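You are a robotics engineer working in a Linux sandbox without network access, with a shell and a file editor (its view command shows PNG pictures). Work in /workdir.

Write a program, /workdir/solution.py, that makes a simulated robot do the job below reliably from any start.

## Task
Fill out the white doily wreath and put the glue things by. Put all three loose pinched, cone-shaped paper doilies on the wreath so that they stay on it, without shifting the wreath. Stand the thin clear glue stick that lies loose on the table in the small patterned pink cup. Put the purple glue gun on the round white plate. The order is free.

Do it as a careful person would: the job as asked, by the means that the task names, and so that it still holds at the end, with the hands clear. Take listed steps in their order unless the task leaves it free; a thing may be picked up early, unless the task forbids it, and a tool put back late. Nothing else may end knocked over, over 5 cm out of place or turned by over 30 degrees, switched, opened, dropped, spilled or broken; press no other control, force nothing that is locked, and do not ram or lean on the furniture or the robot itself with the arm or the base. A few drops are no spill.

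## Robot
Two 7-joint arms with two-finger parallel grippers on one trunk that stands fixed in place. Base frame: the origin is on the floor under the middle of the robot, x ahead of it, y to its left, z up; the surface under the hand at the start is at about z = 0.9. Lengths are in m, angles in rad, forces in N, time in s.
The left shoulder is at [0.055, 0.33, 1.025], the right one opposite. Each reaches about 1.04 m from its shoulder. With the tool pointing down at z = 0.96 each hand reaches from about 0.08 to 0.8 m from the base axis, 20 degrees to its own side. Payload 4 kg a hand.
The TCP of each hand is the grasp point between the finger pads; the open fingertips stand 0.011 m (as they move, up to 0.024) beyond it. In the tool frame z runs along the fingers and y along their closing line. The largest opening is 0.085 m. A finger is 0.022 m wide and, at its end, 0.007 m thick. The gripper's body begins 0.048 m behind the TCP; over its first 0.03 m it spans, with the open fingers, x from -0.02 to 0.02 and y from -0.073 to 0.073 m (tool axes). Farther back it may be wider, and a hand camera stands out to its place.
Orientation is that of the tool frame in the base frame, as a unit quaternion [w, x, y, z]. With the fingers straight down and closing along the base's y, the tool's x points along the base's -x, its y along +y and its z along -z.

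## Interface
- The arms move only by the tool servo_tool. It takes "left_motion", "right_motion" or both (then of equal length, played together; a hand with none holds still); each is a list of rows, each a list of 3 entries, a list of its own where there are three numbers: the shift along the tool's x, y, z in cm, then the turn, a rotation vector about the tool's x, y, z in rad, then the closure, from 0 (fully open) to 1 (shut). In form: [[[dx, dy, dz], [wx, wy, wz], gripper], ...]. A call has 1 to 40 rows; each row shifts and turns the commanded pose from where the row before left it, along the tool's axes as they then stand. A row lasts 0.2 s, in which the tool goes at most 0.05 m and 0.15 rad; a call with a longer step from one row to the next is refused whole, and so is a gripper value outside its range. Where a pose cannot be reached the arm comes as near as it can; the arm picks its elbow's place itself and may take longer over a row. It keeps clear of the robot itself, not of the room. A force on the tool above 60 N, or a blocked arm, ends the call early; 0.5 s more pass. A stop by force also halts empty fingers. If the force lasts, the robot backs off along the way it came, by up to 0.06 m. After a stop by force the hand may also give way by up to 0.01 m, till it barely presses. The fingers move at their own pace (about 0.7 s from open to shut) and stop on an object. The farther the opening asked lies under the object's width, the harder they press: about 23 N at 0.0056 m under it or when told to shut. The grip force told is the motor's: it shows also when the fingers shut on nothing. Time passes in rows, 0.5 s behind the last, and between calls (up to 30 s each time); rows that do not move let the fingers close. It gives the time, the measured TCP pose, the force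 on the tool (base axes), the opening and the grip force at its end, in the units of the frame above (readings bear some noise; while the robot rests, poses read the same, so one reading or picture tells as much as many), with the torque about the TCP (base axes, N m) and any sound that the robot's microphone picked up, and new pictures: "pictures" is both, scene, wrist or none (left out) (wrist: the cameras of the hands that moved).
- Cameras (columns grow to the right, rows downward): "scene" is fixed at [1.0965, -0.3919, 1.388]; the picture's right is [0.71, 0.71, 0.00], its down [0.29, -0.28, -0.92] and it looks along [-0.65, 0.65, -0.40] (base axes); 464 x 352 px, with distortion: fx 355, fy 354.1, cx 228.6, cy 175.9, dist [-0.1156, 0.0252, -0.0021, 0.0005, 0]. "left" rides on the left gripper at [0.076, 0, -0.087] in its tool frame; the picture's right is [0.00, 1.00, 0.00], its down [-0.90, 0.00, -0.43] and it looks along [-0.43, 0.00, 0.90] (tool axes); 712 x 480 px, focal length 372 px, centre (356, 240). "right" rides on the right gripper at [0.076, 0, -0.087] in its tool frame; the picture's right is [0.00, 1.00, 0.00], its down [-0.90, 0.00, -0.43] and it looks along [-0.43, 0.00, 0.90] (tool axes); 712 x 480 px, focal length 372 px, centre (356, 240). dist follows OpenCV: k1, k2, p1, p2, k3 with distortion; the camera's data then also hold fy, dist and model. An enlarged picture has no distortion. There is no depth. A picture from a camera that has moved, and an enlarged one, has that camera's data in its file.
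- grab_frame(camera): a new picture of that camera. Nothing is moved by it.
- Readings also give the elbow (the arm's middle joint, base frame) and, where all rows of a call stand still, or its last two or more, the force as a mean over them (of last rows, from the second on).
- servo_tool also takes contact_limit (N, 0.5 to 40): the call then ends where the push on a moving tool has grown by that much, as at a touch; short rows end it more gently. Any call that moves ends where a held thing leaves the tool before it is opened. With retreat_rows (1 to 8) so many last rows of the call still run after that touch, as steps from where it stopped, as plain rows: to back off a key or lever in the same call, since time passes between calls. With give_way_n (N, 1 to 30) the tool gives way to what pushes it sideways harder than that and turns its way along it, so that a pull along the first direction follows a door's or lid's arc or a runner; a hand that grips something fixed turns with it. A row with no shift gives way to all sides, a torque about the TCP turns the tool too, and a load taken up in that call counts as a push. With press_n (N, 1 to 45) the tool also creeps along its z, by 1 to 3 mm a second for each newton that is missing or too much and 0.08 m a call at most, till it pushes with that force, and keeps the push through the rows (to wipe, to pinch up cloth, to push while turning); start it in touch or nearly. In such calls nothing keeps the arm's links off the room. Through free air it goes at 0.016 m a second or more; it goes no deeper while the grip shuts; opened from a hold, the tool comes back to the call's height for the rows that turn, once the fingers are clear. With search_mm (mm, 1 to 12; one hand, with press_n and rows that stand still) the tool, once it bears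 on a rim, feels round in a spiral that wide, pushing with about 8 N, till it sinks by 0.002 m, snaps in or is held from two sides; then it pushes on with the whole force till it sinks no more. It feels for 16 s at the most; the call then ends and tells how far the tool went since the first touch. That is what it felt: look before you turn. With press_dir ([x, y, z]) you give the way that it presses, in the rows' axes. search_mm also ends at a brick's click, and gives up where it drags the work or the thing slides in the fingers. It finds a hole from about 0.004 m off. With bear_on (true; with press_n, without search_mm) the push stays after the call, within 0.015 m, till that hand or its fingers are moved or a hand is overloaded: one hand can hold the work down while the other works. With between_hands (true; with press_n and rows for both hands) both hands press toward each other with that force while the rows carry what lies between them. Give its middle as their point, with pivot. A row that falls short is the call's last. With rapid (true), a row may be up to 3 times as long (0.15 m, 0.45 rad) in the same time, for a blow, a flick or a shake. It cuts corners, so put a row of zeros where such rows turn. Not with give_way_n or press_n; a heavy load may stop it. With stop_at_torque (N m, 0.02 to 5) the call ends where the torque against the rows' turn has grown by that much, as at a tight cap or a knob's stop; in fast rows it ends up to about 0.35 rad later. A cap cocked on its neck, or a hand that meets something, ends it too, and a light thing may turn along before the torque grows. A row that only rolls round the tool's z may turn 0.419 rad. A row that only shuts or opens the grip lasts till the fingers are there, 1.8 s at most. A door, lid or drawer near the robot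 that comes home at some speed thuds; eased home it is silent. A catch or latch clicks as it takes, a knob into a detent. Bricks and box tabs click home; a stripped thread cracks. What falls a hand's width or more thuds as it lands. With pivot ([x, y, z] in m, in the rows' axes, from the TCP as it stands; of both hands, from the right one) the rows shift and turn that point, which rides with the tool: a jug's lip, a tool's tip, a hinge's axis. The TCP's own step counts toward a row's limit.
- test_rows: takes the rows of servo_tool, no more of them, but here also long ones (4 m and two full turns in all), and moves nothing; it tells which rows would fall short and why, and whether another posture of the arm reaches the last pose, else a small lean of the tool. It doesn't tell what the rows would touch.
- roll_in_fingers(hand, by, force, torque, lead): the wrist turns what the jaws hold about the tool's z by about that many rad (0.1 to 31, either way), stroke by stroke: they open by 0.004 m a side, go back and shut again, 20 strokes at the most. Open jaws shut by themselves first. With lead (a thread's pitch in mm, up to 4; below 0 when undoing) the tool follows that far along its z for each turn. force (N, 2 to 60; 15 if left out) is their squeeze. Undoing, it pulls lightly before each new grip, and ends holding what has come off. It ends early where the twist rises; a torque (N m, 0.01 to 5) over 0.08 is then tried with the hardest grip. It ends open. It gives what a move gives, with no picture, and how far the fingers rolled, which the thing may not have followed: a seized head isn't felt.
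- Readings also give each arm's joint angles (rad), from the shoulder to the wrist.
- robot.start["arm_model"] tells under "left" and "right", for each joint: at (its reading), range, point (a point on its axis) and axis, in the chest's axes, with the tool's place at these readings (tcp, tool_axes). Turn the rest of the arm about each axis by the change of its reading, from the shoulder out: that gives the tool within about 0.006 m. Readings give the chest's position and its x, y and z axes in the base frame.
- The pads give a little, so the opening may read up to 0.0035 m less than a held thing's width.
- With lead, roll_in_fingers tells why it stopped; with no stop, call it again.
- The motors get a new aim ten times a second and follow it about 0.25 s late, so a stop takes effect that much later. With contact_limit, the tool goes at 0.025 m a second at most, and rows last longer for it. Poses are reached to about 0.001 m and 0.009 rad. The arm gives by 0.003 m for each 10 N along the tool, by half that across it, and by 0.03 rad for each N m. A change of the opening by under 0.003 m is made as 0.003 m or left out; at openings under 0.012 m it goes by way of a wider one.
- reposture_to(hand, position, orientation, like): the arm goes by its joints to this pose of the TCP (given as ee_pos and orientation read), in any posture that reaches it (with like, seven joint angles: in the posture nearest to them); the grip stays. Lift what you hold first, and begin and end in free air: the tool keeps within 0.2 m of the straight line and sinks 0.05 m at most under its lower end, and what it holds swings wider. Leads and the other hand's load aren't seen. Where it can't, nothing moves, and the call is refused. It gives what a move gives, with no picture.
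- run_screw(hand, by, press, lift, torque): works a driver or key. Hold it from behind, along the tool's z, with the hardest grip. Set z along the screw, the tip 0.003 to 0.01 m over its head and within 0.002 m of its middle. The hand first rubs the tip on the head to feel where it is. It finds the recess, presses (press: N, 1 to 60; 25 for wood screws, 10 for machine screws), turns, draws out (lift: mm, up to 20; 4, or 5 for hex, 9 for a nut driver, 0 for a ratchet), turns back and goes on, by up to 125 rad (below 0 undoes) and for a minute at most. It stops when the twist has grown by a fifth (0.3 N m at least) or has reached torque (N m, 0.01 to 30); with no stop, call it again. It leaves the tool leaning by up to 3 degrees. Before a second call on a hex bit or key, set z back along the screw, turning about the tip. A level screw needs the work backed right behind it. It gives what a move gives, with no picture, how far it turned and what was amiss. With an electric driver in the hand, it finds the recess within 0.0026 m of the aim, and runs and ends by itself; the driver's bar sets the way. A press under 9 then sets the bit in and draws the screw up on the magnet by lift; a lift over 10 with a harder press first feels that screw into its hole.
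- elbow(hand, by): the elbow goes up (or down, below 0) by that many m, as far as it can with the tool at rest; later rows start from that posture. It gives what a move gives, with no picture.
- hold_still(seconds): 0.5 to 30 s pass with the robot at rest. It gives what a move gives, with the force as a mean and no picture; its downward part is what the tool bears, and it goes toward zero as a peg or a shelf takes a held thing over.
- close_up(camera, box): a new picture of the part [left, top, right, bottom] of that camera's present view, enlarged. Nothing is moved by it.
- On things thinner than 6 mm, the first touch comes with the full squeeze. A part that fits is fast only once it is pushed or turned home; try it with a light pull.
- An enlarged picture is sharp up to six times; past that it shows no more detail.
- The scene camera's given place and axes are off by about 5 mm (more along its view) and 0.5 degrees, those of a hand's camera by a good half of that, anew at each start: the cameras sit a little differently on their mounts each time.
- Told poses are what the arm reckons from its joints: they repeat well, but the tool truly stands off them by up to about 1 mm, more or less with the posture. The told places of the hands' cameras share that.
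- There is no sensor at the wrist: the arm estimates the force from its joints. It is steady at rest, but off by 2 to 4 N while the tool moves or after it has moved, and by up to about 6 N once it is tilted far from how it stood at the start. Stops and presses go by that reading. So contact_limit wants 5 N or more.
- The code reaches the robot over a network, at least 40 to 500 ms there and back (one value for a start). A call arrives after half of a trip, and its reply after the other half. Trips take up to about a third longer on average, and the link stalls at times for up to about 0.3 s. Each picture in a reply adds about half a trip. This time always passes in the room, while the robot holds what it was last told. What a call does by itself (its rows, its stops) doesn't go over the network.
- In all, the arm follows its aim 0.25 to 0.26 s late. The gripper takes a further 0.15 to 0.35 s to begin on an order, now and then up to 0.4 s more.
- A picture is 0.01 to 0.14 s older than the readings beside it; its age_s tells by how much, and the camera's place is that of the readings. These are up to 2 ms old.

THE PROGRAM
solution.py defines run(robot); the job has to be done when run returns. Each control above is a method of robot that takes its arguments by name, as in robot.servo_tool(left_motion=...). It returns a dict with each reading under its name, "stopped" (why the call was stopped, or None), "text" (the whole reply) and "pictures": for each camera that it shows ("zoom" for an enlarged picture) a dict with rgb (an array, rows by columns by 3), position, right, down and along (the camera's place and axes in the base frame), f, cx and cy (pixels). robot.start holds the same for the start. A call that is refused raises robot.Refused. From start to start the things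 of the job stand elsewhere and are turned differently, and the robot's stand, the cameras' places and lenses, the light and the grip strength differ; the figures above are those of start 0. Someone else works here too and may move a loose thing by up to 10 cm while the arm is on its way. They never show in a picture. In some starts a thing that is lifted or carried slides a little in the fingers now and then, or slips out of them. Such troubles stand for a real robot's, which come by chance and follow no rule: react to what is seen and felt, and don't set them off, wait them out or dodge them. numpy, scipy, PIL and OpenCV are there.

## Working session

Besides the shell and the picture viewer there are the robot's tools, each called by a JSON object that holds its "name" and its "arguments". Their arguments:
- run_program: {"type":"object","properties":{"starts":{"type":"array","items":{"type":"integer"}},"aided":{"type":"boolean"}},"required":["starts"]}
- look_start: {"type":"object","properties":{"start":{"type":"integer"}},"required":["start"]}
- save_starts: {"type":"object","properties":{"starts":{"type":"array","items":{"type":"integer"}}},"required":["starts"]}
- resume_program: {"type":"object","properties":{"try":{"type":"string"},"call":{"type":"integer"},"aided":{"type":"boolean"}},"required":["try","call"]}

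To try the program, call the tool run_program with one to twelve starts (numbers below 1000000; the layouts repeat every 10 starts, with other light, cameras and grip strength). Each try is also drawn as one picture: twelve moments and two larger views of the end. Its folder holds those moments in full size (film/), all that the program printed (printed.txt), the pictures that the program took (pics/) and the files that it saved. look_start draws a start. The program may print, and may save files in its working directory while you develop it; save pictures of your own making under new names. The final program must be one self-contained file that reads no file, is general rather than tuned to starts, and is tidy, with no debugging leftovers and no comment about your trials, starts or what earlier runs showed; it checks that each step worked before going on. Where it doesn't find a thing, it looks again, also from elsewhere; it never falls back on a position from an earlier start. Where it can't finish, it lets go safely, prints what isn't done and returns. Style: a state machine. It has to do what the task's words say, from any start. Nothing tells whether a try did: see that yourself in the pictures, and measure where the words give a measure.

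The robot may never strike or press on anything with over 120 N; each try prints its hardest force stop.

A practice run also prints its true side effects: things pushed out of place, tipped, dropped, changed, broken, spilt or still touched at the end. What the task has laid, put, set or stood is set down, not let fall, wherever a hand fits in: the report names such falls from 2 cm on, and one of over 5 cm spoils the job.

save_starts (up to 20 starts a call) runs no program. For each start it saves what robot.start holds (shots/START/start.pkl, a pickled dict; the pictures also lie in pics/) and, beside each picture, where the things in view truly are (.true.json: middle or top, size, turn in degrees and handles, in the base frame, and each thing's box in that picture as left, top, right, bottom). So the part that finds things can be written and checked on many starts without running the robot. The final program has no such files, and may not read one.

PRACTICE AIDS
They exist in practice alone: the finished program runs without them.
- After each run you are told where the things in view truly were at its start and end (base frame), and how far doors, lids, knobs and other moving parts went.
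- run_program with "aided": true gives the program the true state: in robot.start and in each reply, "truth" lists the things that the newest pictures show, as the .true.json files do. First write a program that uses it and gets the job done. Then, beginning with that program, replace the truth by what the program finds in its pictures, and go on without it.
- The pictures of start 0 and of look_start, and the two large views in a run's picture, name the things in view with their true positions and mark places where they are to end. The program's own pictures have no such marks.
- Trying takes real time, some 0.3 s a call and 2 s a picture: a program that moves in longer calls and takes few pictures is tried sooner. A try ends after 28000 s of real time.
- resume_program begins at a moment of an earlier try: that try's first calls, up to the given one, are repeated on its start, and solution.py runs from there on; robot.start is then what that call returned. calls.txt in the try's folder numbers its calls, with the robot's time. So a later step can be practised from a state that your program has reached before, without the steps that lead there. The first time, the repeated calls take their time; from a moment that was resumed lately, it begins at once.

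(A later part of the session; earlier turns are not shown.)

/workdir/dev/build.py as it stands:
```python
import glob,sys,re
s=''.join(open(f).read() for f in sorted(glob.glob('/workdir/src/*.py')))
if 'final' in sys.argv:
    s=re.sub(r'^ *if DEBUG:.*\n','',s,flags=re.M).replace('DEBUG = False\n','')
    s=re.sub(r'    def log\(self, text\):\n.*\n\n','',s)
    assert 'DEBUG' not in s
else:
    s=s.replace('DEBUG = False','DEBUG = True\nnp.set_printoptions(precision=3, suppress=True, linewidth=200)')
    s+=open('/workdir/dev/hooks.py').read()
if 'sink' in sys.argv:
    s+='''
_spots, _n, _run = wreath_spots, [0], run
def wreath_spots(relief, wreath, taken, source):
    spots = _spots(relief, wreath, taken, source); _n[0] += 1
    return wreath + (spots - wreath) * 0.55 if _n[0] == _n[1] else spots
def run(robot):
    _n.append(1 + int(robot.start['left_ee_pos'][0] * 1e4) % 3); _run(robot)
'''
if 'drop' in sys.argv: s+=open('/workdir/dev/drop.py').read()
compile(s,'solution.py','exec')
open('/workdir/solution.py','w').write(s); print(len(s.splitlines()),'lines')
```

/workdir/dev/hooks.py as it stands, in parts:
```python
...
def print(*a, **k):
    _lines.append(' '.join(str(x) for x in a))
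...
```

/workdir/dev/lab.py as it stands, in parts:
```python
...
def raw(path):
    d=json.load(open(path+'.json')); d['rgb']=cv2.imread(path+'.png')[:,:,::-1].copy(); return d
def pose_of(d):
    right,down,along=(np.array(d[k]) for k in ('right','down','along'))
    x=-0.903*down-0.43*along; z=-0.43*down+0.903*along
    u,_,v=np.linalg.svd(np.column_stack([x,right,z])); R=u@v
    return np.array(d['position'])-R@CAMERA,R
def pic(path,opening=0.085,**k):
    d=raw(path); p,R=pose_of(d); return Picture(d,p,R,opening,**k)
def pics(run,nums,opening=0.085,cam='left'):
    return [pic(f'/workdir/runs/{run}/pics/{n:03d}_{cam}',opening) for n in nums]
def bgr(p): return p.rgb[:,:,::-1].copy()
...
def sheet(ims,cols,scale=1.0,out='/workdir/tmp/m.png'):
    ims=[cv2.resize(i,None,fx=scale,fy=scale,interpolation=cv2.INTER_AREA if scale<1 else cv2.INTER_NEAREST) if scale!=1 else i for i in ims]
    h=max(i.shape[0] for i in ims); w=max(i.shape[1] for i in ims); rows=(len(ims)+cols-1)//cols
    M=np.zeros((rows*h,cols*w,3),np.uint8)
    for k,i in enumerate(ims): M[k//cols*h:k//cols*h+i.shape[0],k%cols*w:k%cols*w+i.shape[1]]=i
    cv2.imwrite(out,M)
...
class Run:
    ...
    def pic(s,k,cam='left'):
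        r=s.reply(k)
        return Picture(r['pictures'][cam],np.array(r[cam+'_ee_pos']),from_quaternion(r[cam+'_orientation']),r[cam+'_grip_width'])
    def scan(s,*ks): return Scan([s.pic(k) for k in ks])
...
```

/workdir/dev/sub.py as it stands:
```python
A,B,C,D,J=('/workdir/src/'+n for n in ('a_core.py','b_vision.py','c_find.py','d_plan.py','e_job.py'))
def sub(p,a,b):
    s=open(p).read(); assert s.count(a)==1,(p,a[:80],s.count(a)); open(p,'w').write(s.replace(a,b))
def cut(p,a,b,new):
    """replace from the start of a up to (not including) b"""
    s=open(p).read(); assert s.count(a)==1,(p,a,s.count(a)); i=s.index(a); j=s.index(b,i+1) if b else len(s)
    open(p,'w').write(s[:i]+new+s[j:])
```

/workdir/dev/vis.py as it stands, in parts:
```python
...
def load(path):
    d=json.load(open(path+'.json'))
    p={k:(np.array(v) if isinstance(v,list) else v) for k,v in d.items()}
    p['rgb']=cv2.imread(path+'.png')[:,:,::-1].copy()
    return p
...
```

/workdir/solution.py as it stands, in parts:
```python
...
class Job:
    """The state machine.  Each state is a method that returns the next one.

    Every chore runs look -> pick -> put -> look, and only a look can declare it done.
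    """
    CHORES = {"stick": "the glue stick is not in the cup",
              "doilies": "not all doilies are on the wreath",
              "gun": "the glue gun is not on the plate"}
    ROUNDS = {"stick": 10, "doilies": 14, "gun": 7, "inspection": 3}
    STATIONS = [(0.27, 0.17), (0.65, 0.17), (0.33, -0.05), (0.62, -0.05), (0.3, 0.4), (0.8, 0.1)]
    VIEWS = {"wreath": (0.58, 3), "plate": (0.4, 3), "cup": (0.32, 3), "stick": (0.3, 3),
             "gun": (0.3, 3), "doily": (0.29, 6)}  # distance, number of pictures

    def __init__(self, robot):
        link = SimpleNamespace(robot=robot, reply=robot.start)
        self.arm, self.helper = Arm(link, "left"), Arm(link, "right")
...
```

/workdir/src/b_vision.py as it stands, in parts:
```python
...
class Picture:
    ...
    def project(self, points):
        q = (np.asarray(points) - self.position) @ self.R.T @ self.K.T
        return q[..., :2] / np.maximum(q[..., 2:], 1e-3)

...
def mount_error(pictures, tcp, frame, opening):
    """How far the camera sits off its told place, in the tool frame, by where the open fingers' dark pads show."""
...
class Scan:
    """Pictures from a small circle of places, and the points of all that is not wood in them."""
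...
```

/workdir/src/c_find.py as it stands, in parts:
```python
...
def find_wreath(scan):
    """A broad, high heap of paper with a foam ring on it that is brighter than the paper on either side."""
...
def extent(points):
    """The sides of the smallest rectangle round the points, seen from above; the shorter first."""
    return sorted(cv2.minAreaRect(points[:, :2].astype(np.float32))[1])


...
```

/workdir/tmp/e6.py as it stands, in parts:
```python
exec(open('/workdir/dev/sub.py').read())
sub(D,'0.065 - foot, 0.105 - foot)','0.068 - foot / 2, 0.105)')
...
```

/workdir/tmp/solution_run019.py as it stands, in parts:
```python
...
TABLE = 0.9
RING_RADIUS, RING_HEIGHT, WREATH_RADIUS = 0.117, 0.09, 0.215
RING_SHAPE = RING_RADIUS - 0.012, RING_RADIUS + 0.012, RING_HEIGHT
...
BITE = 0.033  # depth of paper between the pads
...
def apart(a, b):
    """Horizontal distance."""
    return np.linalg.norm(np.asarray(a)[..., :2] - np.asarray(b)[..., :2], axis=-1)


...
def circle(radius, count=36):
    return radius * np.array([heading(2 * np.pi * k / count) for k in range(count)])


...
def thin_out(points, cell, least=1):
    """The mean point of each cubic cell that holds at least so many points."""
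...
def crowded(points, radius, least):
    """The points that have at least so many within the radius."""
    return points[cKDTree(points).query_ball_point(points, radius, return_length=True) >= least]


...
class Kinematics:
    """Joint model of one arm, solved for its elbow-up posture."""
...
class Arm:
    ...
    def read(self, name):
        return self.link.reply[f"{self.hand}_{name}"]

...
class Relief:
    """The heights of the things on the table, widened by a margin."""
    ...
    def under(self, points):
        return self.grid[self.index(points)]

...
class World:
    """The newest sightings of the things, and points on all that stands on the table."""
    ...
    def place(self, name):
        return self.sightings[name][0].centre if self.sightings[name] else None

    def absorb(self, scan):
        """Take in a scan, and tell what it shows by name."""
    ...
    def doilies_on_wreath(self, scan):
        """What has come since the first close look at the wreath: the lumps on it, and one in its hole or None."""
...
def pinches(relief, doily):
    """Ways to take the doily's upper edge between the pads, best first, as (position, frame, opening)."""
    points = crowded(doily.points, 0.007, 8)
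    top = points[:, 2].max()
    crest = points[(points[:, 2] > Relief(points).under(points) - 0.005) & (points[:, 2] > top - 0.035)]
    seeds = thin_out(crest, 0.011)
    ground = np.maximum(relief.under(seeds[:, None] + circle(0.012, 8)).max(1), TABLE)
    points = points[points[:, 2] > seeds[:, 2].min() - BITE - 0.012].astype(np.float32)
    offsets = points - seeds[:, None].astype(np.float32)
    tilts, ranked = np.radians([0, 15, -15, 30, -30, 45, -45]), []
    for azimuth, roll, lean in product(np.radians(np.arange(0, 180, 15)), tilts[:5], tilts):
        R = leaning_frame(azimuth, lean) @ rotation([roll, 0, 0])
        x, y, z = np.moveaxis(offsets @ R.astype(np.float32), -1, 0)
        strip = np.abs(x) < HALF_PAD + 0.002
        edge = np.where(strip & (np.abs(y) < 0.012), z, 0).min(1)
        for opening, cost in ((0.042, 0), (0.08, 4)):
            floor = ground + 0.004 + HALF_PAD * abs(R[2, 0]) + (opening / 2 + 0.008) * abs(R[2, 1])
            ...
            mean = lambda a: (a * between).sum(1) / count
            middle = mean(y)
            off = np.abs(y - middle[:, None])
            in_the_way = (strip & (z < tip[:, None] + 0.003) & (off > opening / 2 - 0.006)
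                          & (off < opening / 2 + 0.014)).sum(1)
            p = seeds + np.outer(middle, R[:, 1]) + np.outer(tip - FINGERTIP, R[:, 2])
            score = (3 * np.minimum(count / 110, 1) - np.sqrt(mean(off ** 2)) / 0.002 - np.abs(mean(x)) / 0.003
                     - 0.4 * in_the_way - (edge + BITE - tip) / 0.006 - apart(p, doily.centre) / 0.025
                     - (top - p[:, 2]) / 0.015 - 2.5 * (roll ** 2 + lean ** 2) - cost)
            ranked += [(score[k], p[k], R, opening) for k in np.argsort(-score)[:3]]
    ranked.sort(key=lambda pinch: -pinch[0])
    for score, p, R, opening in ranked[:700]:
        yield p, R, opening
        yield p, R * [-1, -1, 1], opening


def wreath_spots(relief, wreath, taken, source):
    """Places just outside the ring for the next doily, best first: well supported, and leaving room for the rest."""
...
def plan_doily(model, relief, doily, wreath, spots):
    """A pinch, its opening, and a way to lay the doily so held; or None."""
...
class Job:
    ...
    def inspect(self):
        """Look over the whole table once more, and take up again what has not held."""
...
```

View /workdir/tmp/m.png

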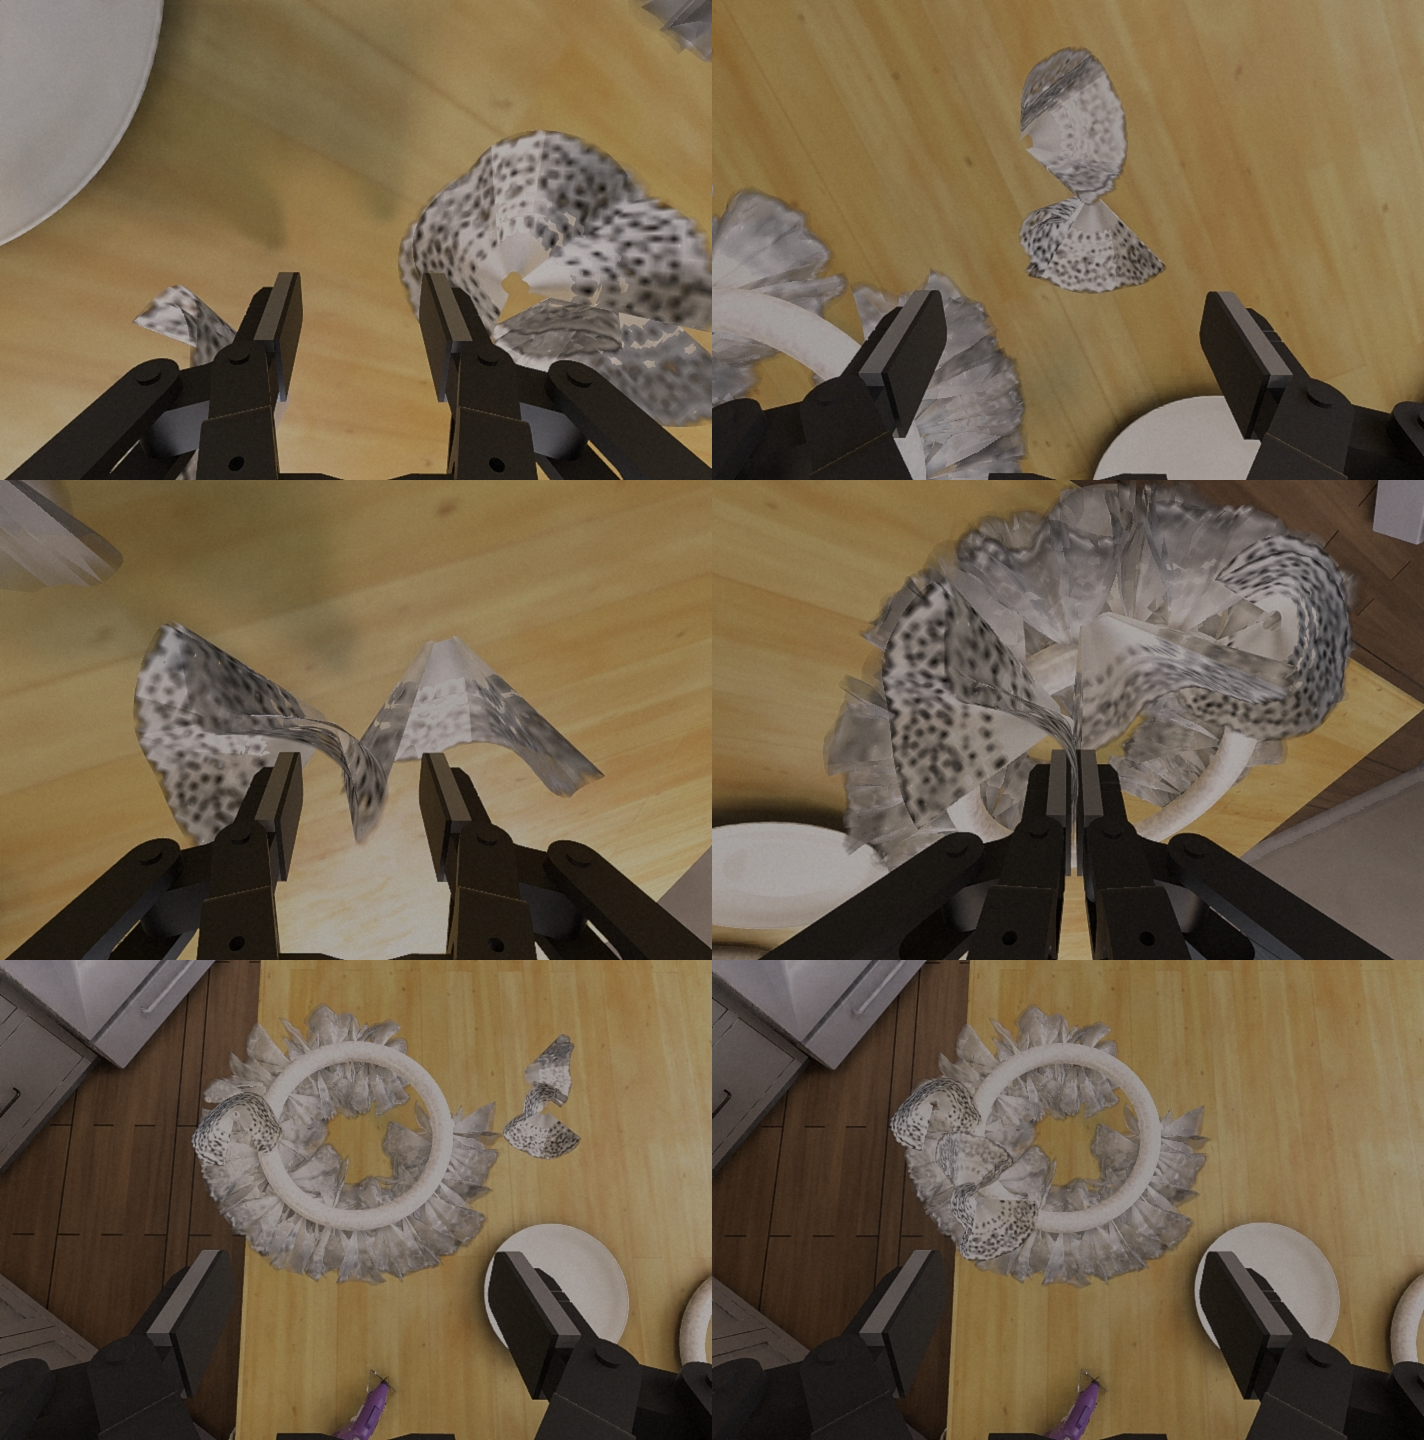

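```bash
cd /workdir && rm -f tmp/m.png; python3 - <<'EOF'
exec(open('/workdir/dev/lab.py').read())
R='019_start54'
nums=sorted(int(os.path.basename(f)[:3]) for f in glob.glob(f'/workdir/runs/{R}/pics/*_left.json'))
print([(n,np.round(pose_of(json.load(open(f'/workdir/runs/{R}/pics/{n:03d}_left.json')))[0],2).tolist()) for n in nums[13:40]])
sheet([cv2.imread(f'/workdir/runs/019_start48/pics/{n:03d}_left.png') for n in (62,66,70,85)],2,0.8)
EOF
sed -n '28,62p' runs/019_start54/calls.txt | awk '{printf "%s:%s%s ",$1,$2,($4=="servo_tool"?"":"("$4")")}'; echo;  sed -n '40,62p' runs/019_start48/calls.txt | awk '{printf "%s:%s%s ",$1,$2,($4=="servo_tool"?"":"("$4")")}'
```

```text
[(19, [0.19, 0.21, 1.09]), (21, [0.15, 0.23, 1.1]), (22, [0.15, 0.19, 1.1]), (23, [0.2, 0.17, 0.96]), (27, [0.2, 0.17, 0.92]), (42, [0.21, 0.1, 1.12]), (43, [0.18, 0.11, 1.11]), (44, [0.18, 0.07, 1.12]), (46, [0.22, 0.21, 1.1]), (47, [0.18, 0.23, 1.1]), (49, [0.18, 0.19, 1.1]), (50, [0.25, 0.21, 0.97]), (54, [0.25, 0.22, 0.92]), (65, [0.21, 0.09, 1.12]), (66, [0.18, 0.11, 1.12]), (67, [0.18, 0.07, 1.12]), (68, [0.22, 0.21, 1.1]), (70, [0.19, 0.23, 1.1]), (71, [0.19, 0.19, 1.1]), (72, [0.26, 0.22, 0.96]), (76, [0.26, 0.22, 0.93]), (93, [0.21, 0.09, 1.12]), (94, [0.18, 0.11, 1.12]), (95, [0.18, 0.07, 1.12]), (96, [0.42, 0.37, 1.33]), (98, [0.38, 0.39, 1.33]), (99, [0.38, 0.35, 1.33])]
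28:64.8 29:66.4 30:67.9 31:72.2(reposture_to) 32:75.4 33:76.6 34:77.8 35:81.5 36:82.9 37:84.1 38:91.2 39:93.2 40:95.3 41:96.5 42:98.1 43:99.6 44:101.1 45:102.2 46:103.6 47:105.8 48:112.5(reposture_to) 49:115.4 50:116.6 51:117.8 52:121.3 53:122.6 54:123.8 55:131.1 56:133.1 57:135.1 58:136.2 59:137.8 60:139.1 61:147.5 62:152.0 
40:103.4 41:106.6 42:113.4(reposture_to) 43:117.4 44:118.8 45:120.3 46:124.1 47:125.5 48:127.0 49:133.8 50:136.1 51:138.3 52:139.6 53:141.5 54:142.5 55:144.2 56:145.7 57:147.0 58:148.6 59:150.4 60:155.2(reposture_to) 61:158.8 62:160.2 
```

View /workdir/tmp/m.png

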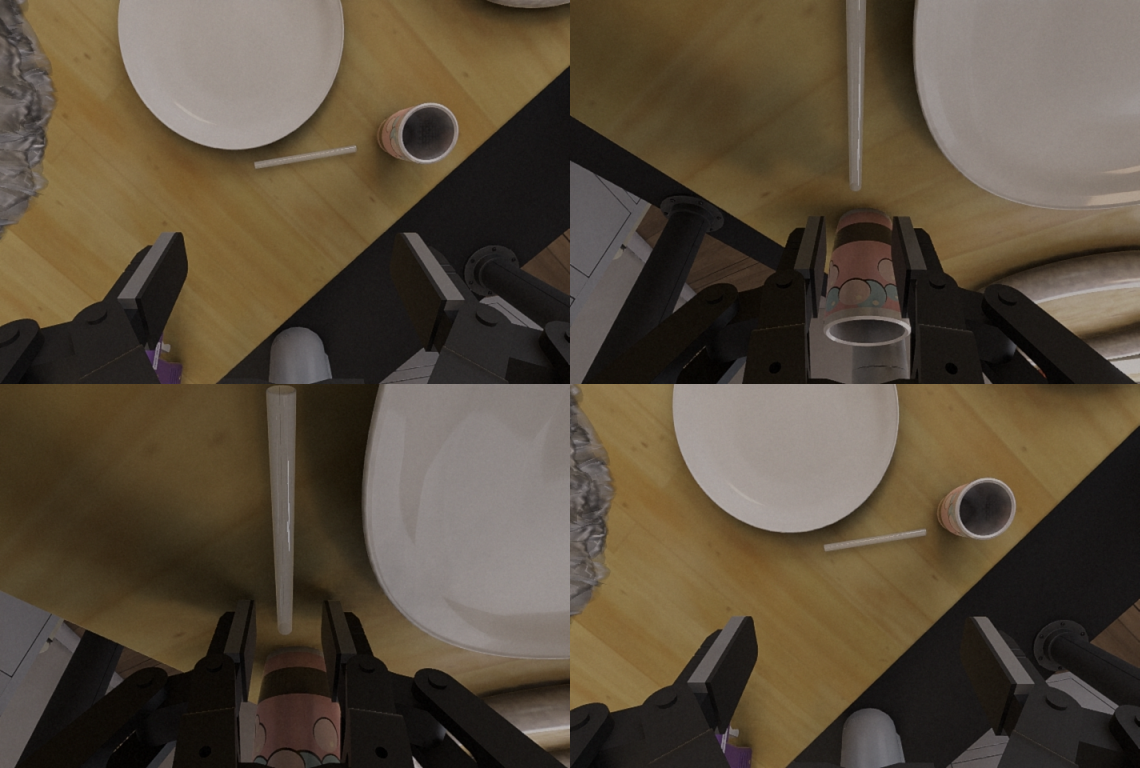

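```bash
cd /workdir && cat > tmp/z7.py <<'EOF'
exec(open('/workdir/dev/lab.py').read())
R='019_start48'
model=Kinematics(Run('018_start38').calls[0][2],'left')
if not os.path.exists('/workdir/tmp/z7.pkl'):
    S={}
    for g in ((7,9,10),(11,13,14),(133,135,136),(137,138,139,140,141,143),(151,153,154),(155,156,157,158,159,160),(171,172,173),(174,175,176,177,179,180),(190,191,192)):
        S[g[0]]=Scan(pics(R,g))
    pickle.dump(S,open('/workdir/tmp/z7.pkl','wb'))
S=pickle.load(open('/workdir/tmp/z7.pkl','rb'))
w=World()
for k,s in S.items():
    f=w.absorb(s)
    if k in (133,151,171,190):
        DEBUG=True; laid,sunk=w.doilies_on_wreath(s); DEBUG=False; print(k,len(laid),[ (l.centre,len(l.points)) for l in laid])
    if k==174:
        ds=f['doily']; print([(d.centre,len(d.points),extent(d.points)) for d in ds])
        p=s.pictures[0]; im=bgr(p)
        for d,c in zip(ds,[(0,0,255),(255,0,0),(0,255,0)]):
            for u,v in p.project(d.points).astype(int): im[v,u]=c
        for d in ds:
            relief=w.relief(without=d.points); wreath=w.place('wreath')
            others=[o for o in ds if o is not d]
            import inspect
            args=(model,relief,d,wreath,wreath_spots(relief,wreath,laid,d.centre))
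            plan=plan_doily(*args) if len(inspect.signature(plan_doily).parameters)==5 else plan_doily(*args,others)
            (g,F),o,_=plan
            print('plan',g,F[:,1],F[:,2],o)
            for side in (-1,1):
                pad=g+np.array([[x,side*o/2,z] for x,z in((-.011,0.0),(.011,0.0),(.011,.024),(-.011,.024))])@F.T
                cv2.polylines(im,[p.project(pad).astype(np.int32)],True,(0,255,255),1)
sheet([im[:330,200:560]],1,3)
EOF
rm -f tmp/m.png; python3 tmp/z7.py
```

```text
133 0 []
   on wreath 21 7 [-0.0764  0.1206  0.0891] hole 1
151 0 []
   on wreath 653 472 [-0.0006  0.1457  0.0875] hole 0
   on wreath 9 4 [-0.1128 -0.0151  0.1004] hole 0
171 1 [(array([0.6404, 0.4805, 0.9   ]), 616)]
[(array([0.7587, 0.0484, 0.9   ]), 1285, [0.07924704253673553, 0.08410720527172089]), (array([0.6847, 0.0558, 0.9   ]), 1403, [0.07299326360225677, 0.09270119667053223])]
plan [0.7969 0.0366 0.9485] [-0.375  -0.8995  0.2241] [ 0.3995 -0.375  -0.8365] 0.042
plan [0.6964 0.0886 0.9527] [ 0.541  0.803 -0.25 ] [ 0.0871 -0.3491 -0.933 ] 0.042
   on wreath 2464 919 [-0.0006  0.1469  0.0982] hole 4
   on wreath 1136 871 [-0.1206  0.0835  0.0946] hole 4
   on wreath 106 44 [0.0811 0.1526 0.088 ] hole 4
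190 2 [(array([0.644, 0.485, 0.9  ]), 1225), (array([0.5255, 0.4206, 0.9   ]), 1002)]
```

View /workdir/tmp/m.png

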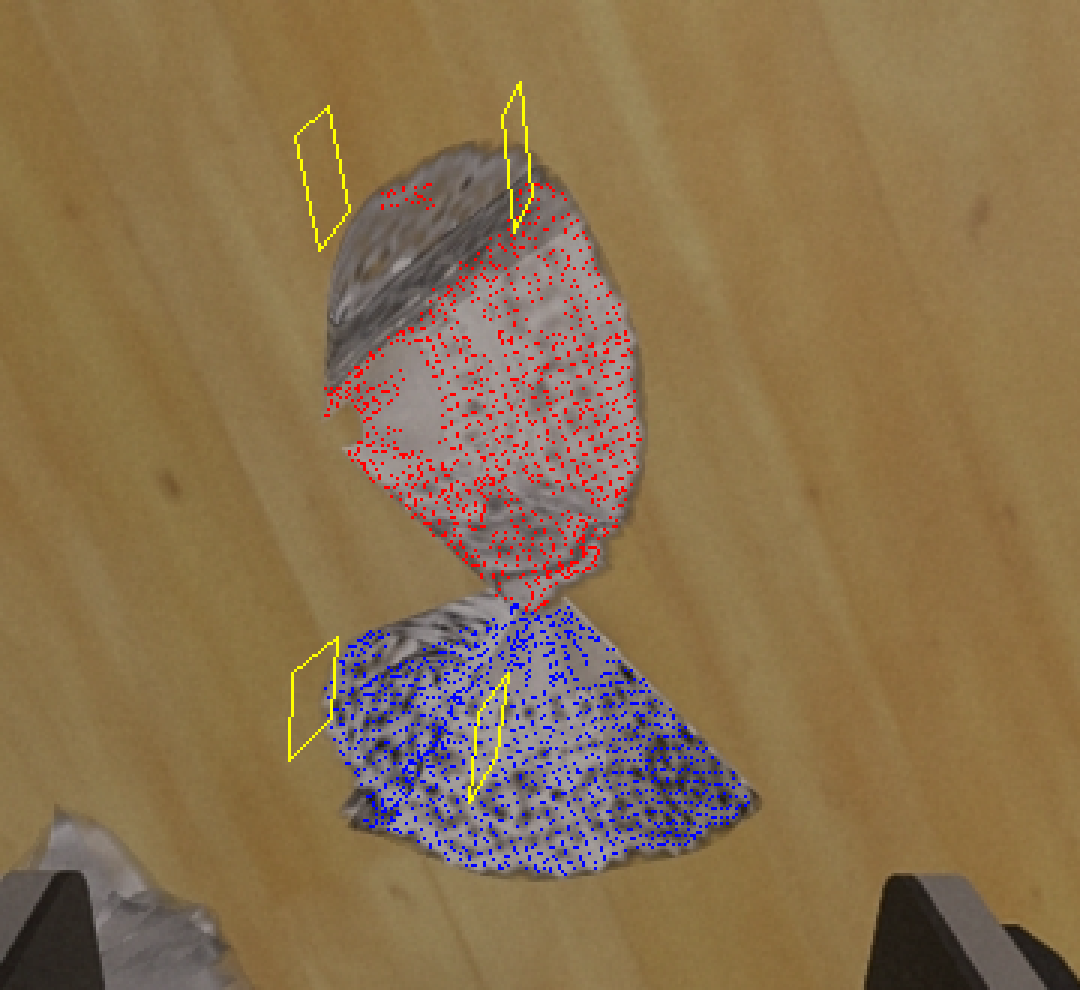

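```bash
cd /workdir && cat > tmp/z8.py <<'EOF'
exec(open('/workdir/dev/lab.py').read())
import sys
def area(w,scan):
    wreath, points = w.place("wreath"), thin_out(scan.points, 0.003, 2)
    points = points[apart(points, wreath) < WREATH_RADIUS]
    before = Relief(wreath + w.bare_wreath, margin=0.009).under(points)
    new = points[(before > 0) & (points[:, 2] > np.maximum(before + 0.008, TABLE + 0.04))]
    new=new[apart(new,wreath)>RING_SHAPE[0]]
    new=crowded(new,0.009,5) if len(new) else new
    return len(thin_out(new*[1,1,0],0.006))
for d in sorted(glob.glob('/workdir/runs/019_*')+glob.glob('/workdir/runs/015_*'))[int(sys.argv[1])::2]:
    R=os.path.basename(d)
    nums=sorted(int(os.path.basename(f)[:3]) for f in glob.glob(f'{d}/pics/*_left.json'))
    P={n:pose_of(json.load(open(f'{d}/pics/{n:03d}_left.json')))[0] for n in nums}
    ws=[n for n in nums if P[n][2]>1.31]
    w=World(); out=[]
    for g in [ws[i:i+3] for i in range(0,len(ws),3)][:6]:
        s=Scan(pics(R,g)); wr=find_wreath(s)
        if wr is None: out.append('none'); continue
        w.sightings['wreath']=[wr]
        laid,_=w.doilies_on_wreath(s); out.append('%d:%d'%(len(laid),area(w,s)))
    print(R,' '.join(out),flush=True)
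EOF
(python3 tmp/z8.py 0 > tmp/o1.txt 2>&1 &) ; python3 tmp/z8.py 1 > tmp/o2.txt 2>&1; sleep 10; cat tmp/o1.txt tmp/o2.txt
```

```text
015_start23 0:0 1:110 2:214 3:312
015_start25 0:0 1:126 2:226 3:364
015_start27 0:0 1:131 2:260 3:419
015_start29 0:0 1:188 2:251 3:437
015_start31 0:0 1:111 2:206 2:220 3:359
019_start46 0:0 1:113 2:247 3:406
019_start48 0:0 0:6 1:107 2:445 2:402 2:356
019_start50 0:0 1:115 2:220 3:334
019_start52 0:0 1:165 2:330 3:445
019_start54 0:0 1:154 2:278 3:503
015_start24 0:0 1:105 2:241 3:412
015_start26 0:0 1:136 2:220 3:366
015_start28 0:0 1:99 2:167 3:296
015_start30 0:0 1:122 2:209 3:341
015_start32 0:0 1:116 2:203 3:337
019_start47 0:0 1:109 2:239 3:388
019_start49 0:0 1:105 2:226 3:343
019_start51 0:0 1:89 2:202 3:342
019_start53 0:0 1:127 2:216 3:374
019_start55 0:0 1:118 2:202 3:338
```

```bash
cd /workdir && cat > tmp/z9.py <<'EOF'
exec(open('/workdir/dev/lab.py').read())
R='019_start48'
model=Kinematics(Run('018_start38').calls[0][2],'left')
d=raw(f'/workdir/runs/{R}/pics/006_left'); mount=mount_error(pics(R,(4,5,6)),*pose_of(d),0.085); print(mount)
if not os.path.exists('/workdir/tmp/z9.pkl'):
    S={}
    for g in ((7,9,10),(11,13,14),(133,135,136),(137,138,139,140,141,143),(151,153,154),(155,156,157,158,159,160),(171,172,173),(174,175,176,177,179,180)):
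        S[g[0]]=Scan([pic(f'/workdir/runs/{R}/pics/{n:03d}_left',mount=mount) for n in g])
    pickle.dump(S,open('/workdir/tmp/z9.pkl','wb'))
S=pickle.load(open('/workdir/tmp/z9.pkl','rb'))
w=World(); ims=[]
for k,s in S.items():
    f=w.absorb(s)
    if k in (133,151,171,190): laid,sunk=w.doilies_on_wreath(s)
    if k in (137,155,174):
        p=s.pictures[0]; im=bgr(p)
        for d in f['doily']:
            if len(d.points)<900: continue
            relief=w.relief(without=d.points); wreath=w.place('wreath')
            DEBUG=True
            import io,contextlib
            with contextlib.redirect_stdout(io.StringIO()): plan=plan_doily(model,relief,d,wreath,wreath_spots(relief,wreath,laid,d.centre))
            DEBUG=False
            if plan is None: print(k,d.centre,None); continue
            (g,F),o,_=plan
            others=np.vstack([x.points for x in f['doily'] if x is not d])
            print(k,d.centre,'plan',g,F[:,1],F[:,2],o,'score %.1f'%d.score,'gap %.3f'%cKDTree(others).query(g+0.012*F[:,2])[0])
EOF
python3 tmp/z9.py; python3 - <<'EOF'
exec(open('/workdir/dev/sub.py').read())
sub(D,'''    points = points[points[:, 2] > seeds[:, 2].min() - BITE - 0.012].astype(np.float32)
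''','''    hemmed_in = (relief.under(seeds[:, None] + circle(0.032, 16)) > seeds[:, 2:] - BITE - 0.012).mean(1)
    points = points[points[:, 2] > seeds[:, 2].min() - BITE - 0.012].astype(np.float32)
''')
sub(D,'''- 2.5 * (roll ** 2 + lean ** 2) - cost)''','''- 2.5 * (roll ** 2 + lean ** 2) - 16 * hemmed_in - cost)''')
sub(D,'''"""Ways to take the doily's upper edge between the pads, best first, as (position, frame, opening)."""''','''"""Ways to take the doily's upper edge, and nothing else, between the pads: (position, frame, opening)."""''')
EOF
python3 tmp/z9.py
```

```text
[-0.0001 -0.0018 -0.0016]
137 [ 0.6019 -0.0448  0.9   ] plan [ 0.5957 -0.0565  0.9647] [-0.75  -0.433 -0.5  ] [ 0.433  0.25  -0.866] 0.042 score 0.5 gap 0.070
137 [0.6382 0.0483 0.9   ] plan [0.6077 0.0247 0.9541] [0.8365 0.483  0.2588] [ 0.2241  0.1294 -0.9659] 0.042 score -1.7 gap 0.050
155 [ 0.6026 -0.0521  0.9   ] plan [ 0.5948 -0.0552  0.9625] [-0.75  -0.433 -0.5  ] [ 0.433  0.25  -0.866] 0.042 score 1.0 gap 0.088
155 [0.7589 0.0495 0.9   ] plan [0.7731 0.055  0.9569] [-0.7071 -0.7071  0.    ] [ 0.3536 -0.3536 -0.866 ] 0.042 score -1.4 gap 0.048
155 [0.6918 0.0554 0.9   ] plan [0.7088 0.0659 0.966 ] [ 0.9504 -0.1853  0.25  ] [ 0.1853 -0.3085 -0.933 ] 0.042 score -1.9 gap 0.026
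174 [0.6851 0.0576 0.9   ] plan [0.7091 0.0657 0.9668] [ 0.9504 -0.1853  0.25  ] [ 0.1853 -0.3085 -0.933 ] 0.042 score -2.6 gap 0.009
174 [0.7567 0.0462 0.9   ] plan [0.7959 0.0389 0.9494] [-0.375  -0.8995  0.2241] [ 0.3995 -0.375  -0.8365] 0.042 score -3.4 gap 0.091
[-0.0001 -0.0018 -0.0016]
137 [ 0.6019 -0.0448  0.9   ] plan [ 0.5913 -0.0476  0.9633] [-0.75  -0.433 -0.5  ] [ 0.433  0.25  -0.866] 0.042 score 0.4 gap 0.062
137 [0.6382 0.0483 0.9   ] plan [0.6077 0.0247 0.9541] [0.8365 0.483  0.2588] [ 0.2241  0.1294 -0.9659] 0.042 score -1.7 gap 0.050
155 [ 0.6026 -0.0521  0.9   ] plan [ 0.5948 -0.0552  0.9625] [-0.75  -0.433 -0.5  ] [ 0.433  0.25  -0.866] 0.042 score 1.0 gap 0.088
155 [0.7589 0.0495 0.9   ] plan [0.7731 0.055  0.9569] [-0.7071 -0.7071  0.    ] [ 0.3536 -0.3536 -0.866 ] 0.042 score -1.4 gap 0.048
155 [0.6918 0.0554 0.9   ] plan [0.7088 0.0659 0.966 ] [ 0.9504 -0.1853  0.25  ] [ 0.1853 -0.3085 -0.933 ] 0.042 score -1.9 gap 0.026
174 [0.6851 0.0576 0.9   ] plan [0.7001 0.0901 0.9552] [ 0.541  0.803 -0.25 ] [ 0.0871 -0.3491 -0.933 ] 0.042 score -2.7 gap 0.034
174 [0.7567 0.0462 0.9   ] plan [0.7959 0.0389 0.9494] [-0.375  -0.8995  0.2241] [ 0.3995 -0.375  -0.8365] 0.042 score -3.4 gap 0.091
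```

```bash
cd /workdir && python3 - <<'EOF'
exec(open('/workdir/dev/sub.py').read())
sub(J,'''    CHORES = {"stick": "the glue stick is not in the cup",
              "doilies": "not all doilies are on the wreath",
              "gun": "the glue gun is not on the plate"}''','''    CHORES = {"stick": "the glue stick is not seen in the cup",
              "doilies": "not all doilies are seen on the wreath",
              "gun": "the glue gun is not seen on the plate"}''')
EOF
python3 dev/build.py final && awk 'length>120' solution.py; cp solution.py tmp/solution_run020.py && rm -rf tmp/src_run020 && cp -r src tmp/src_run020
```

```text
1549 lines
```

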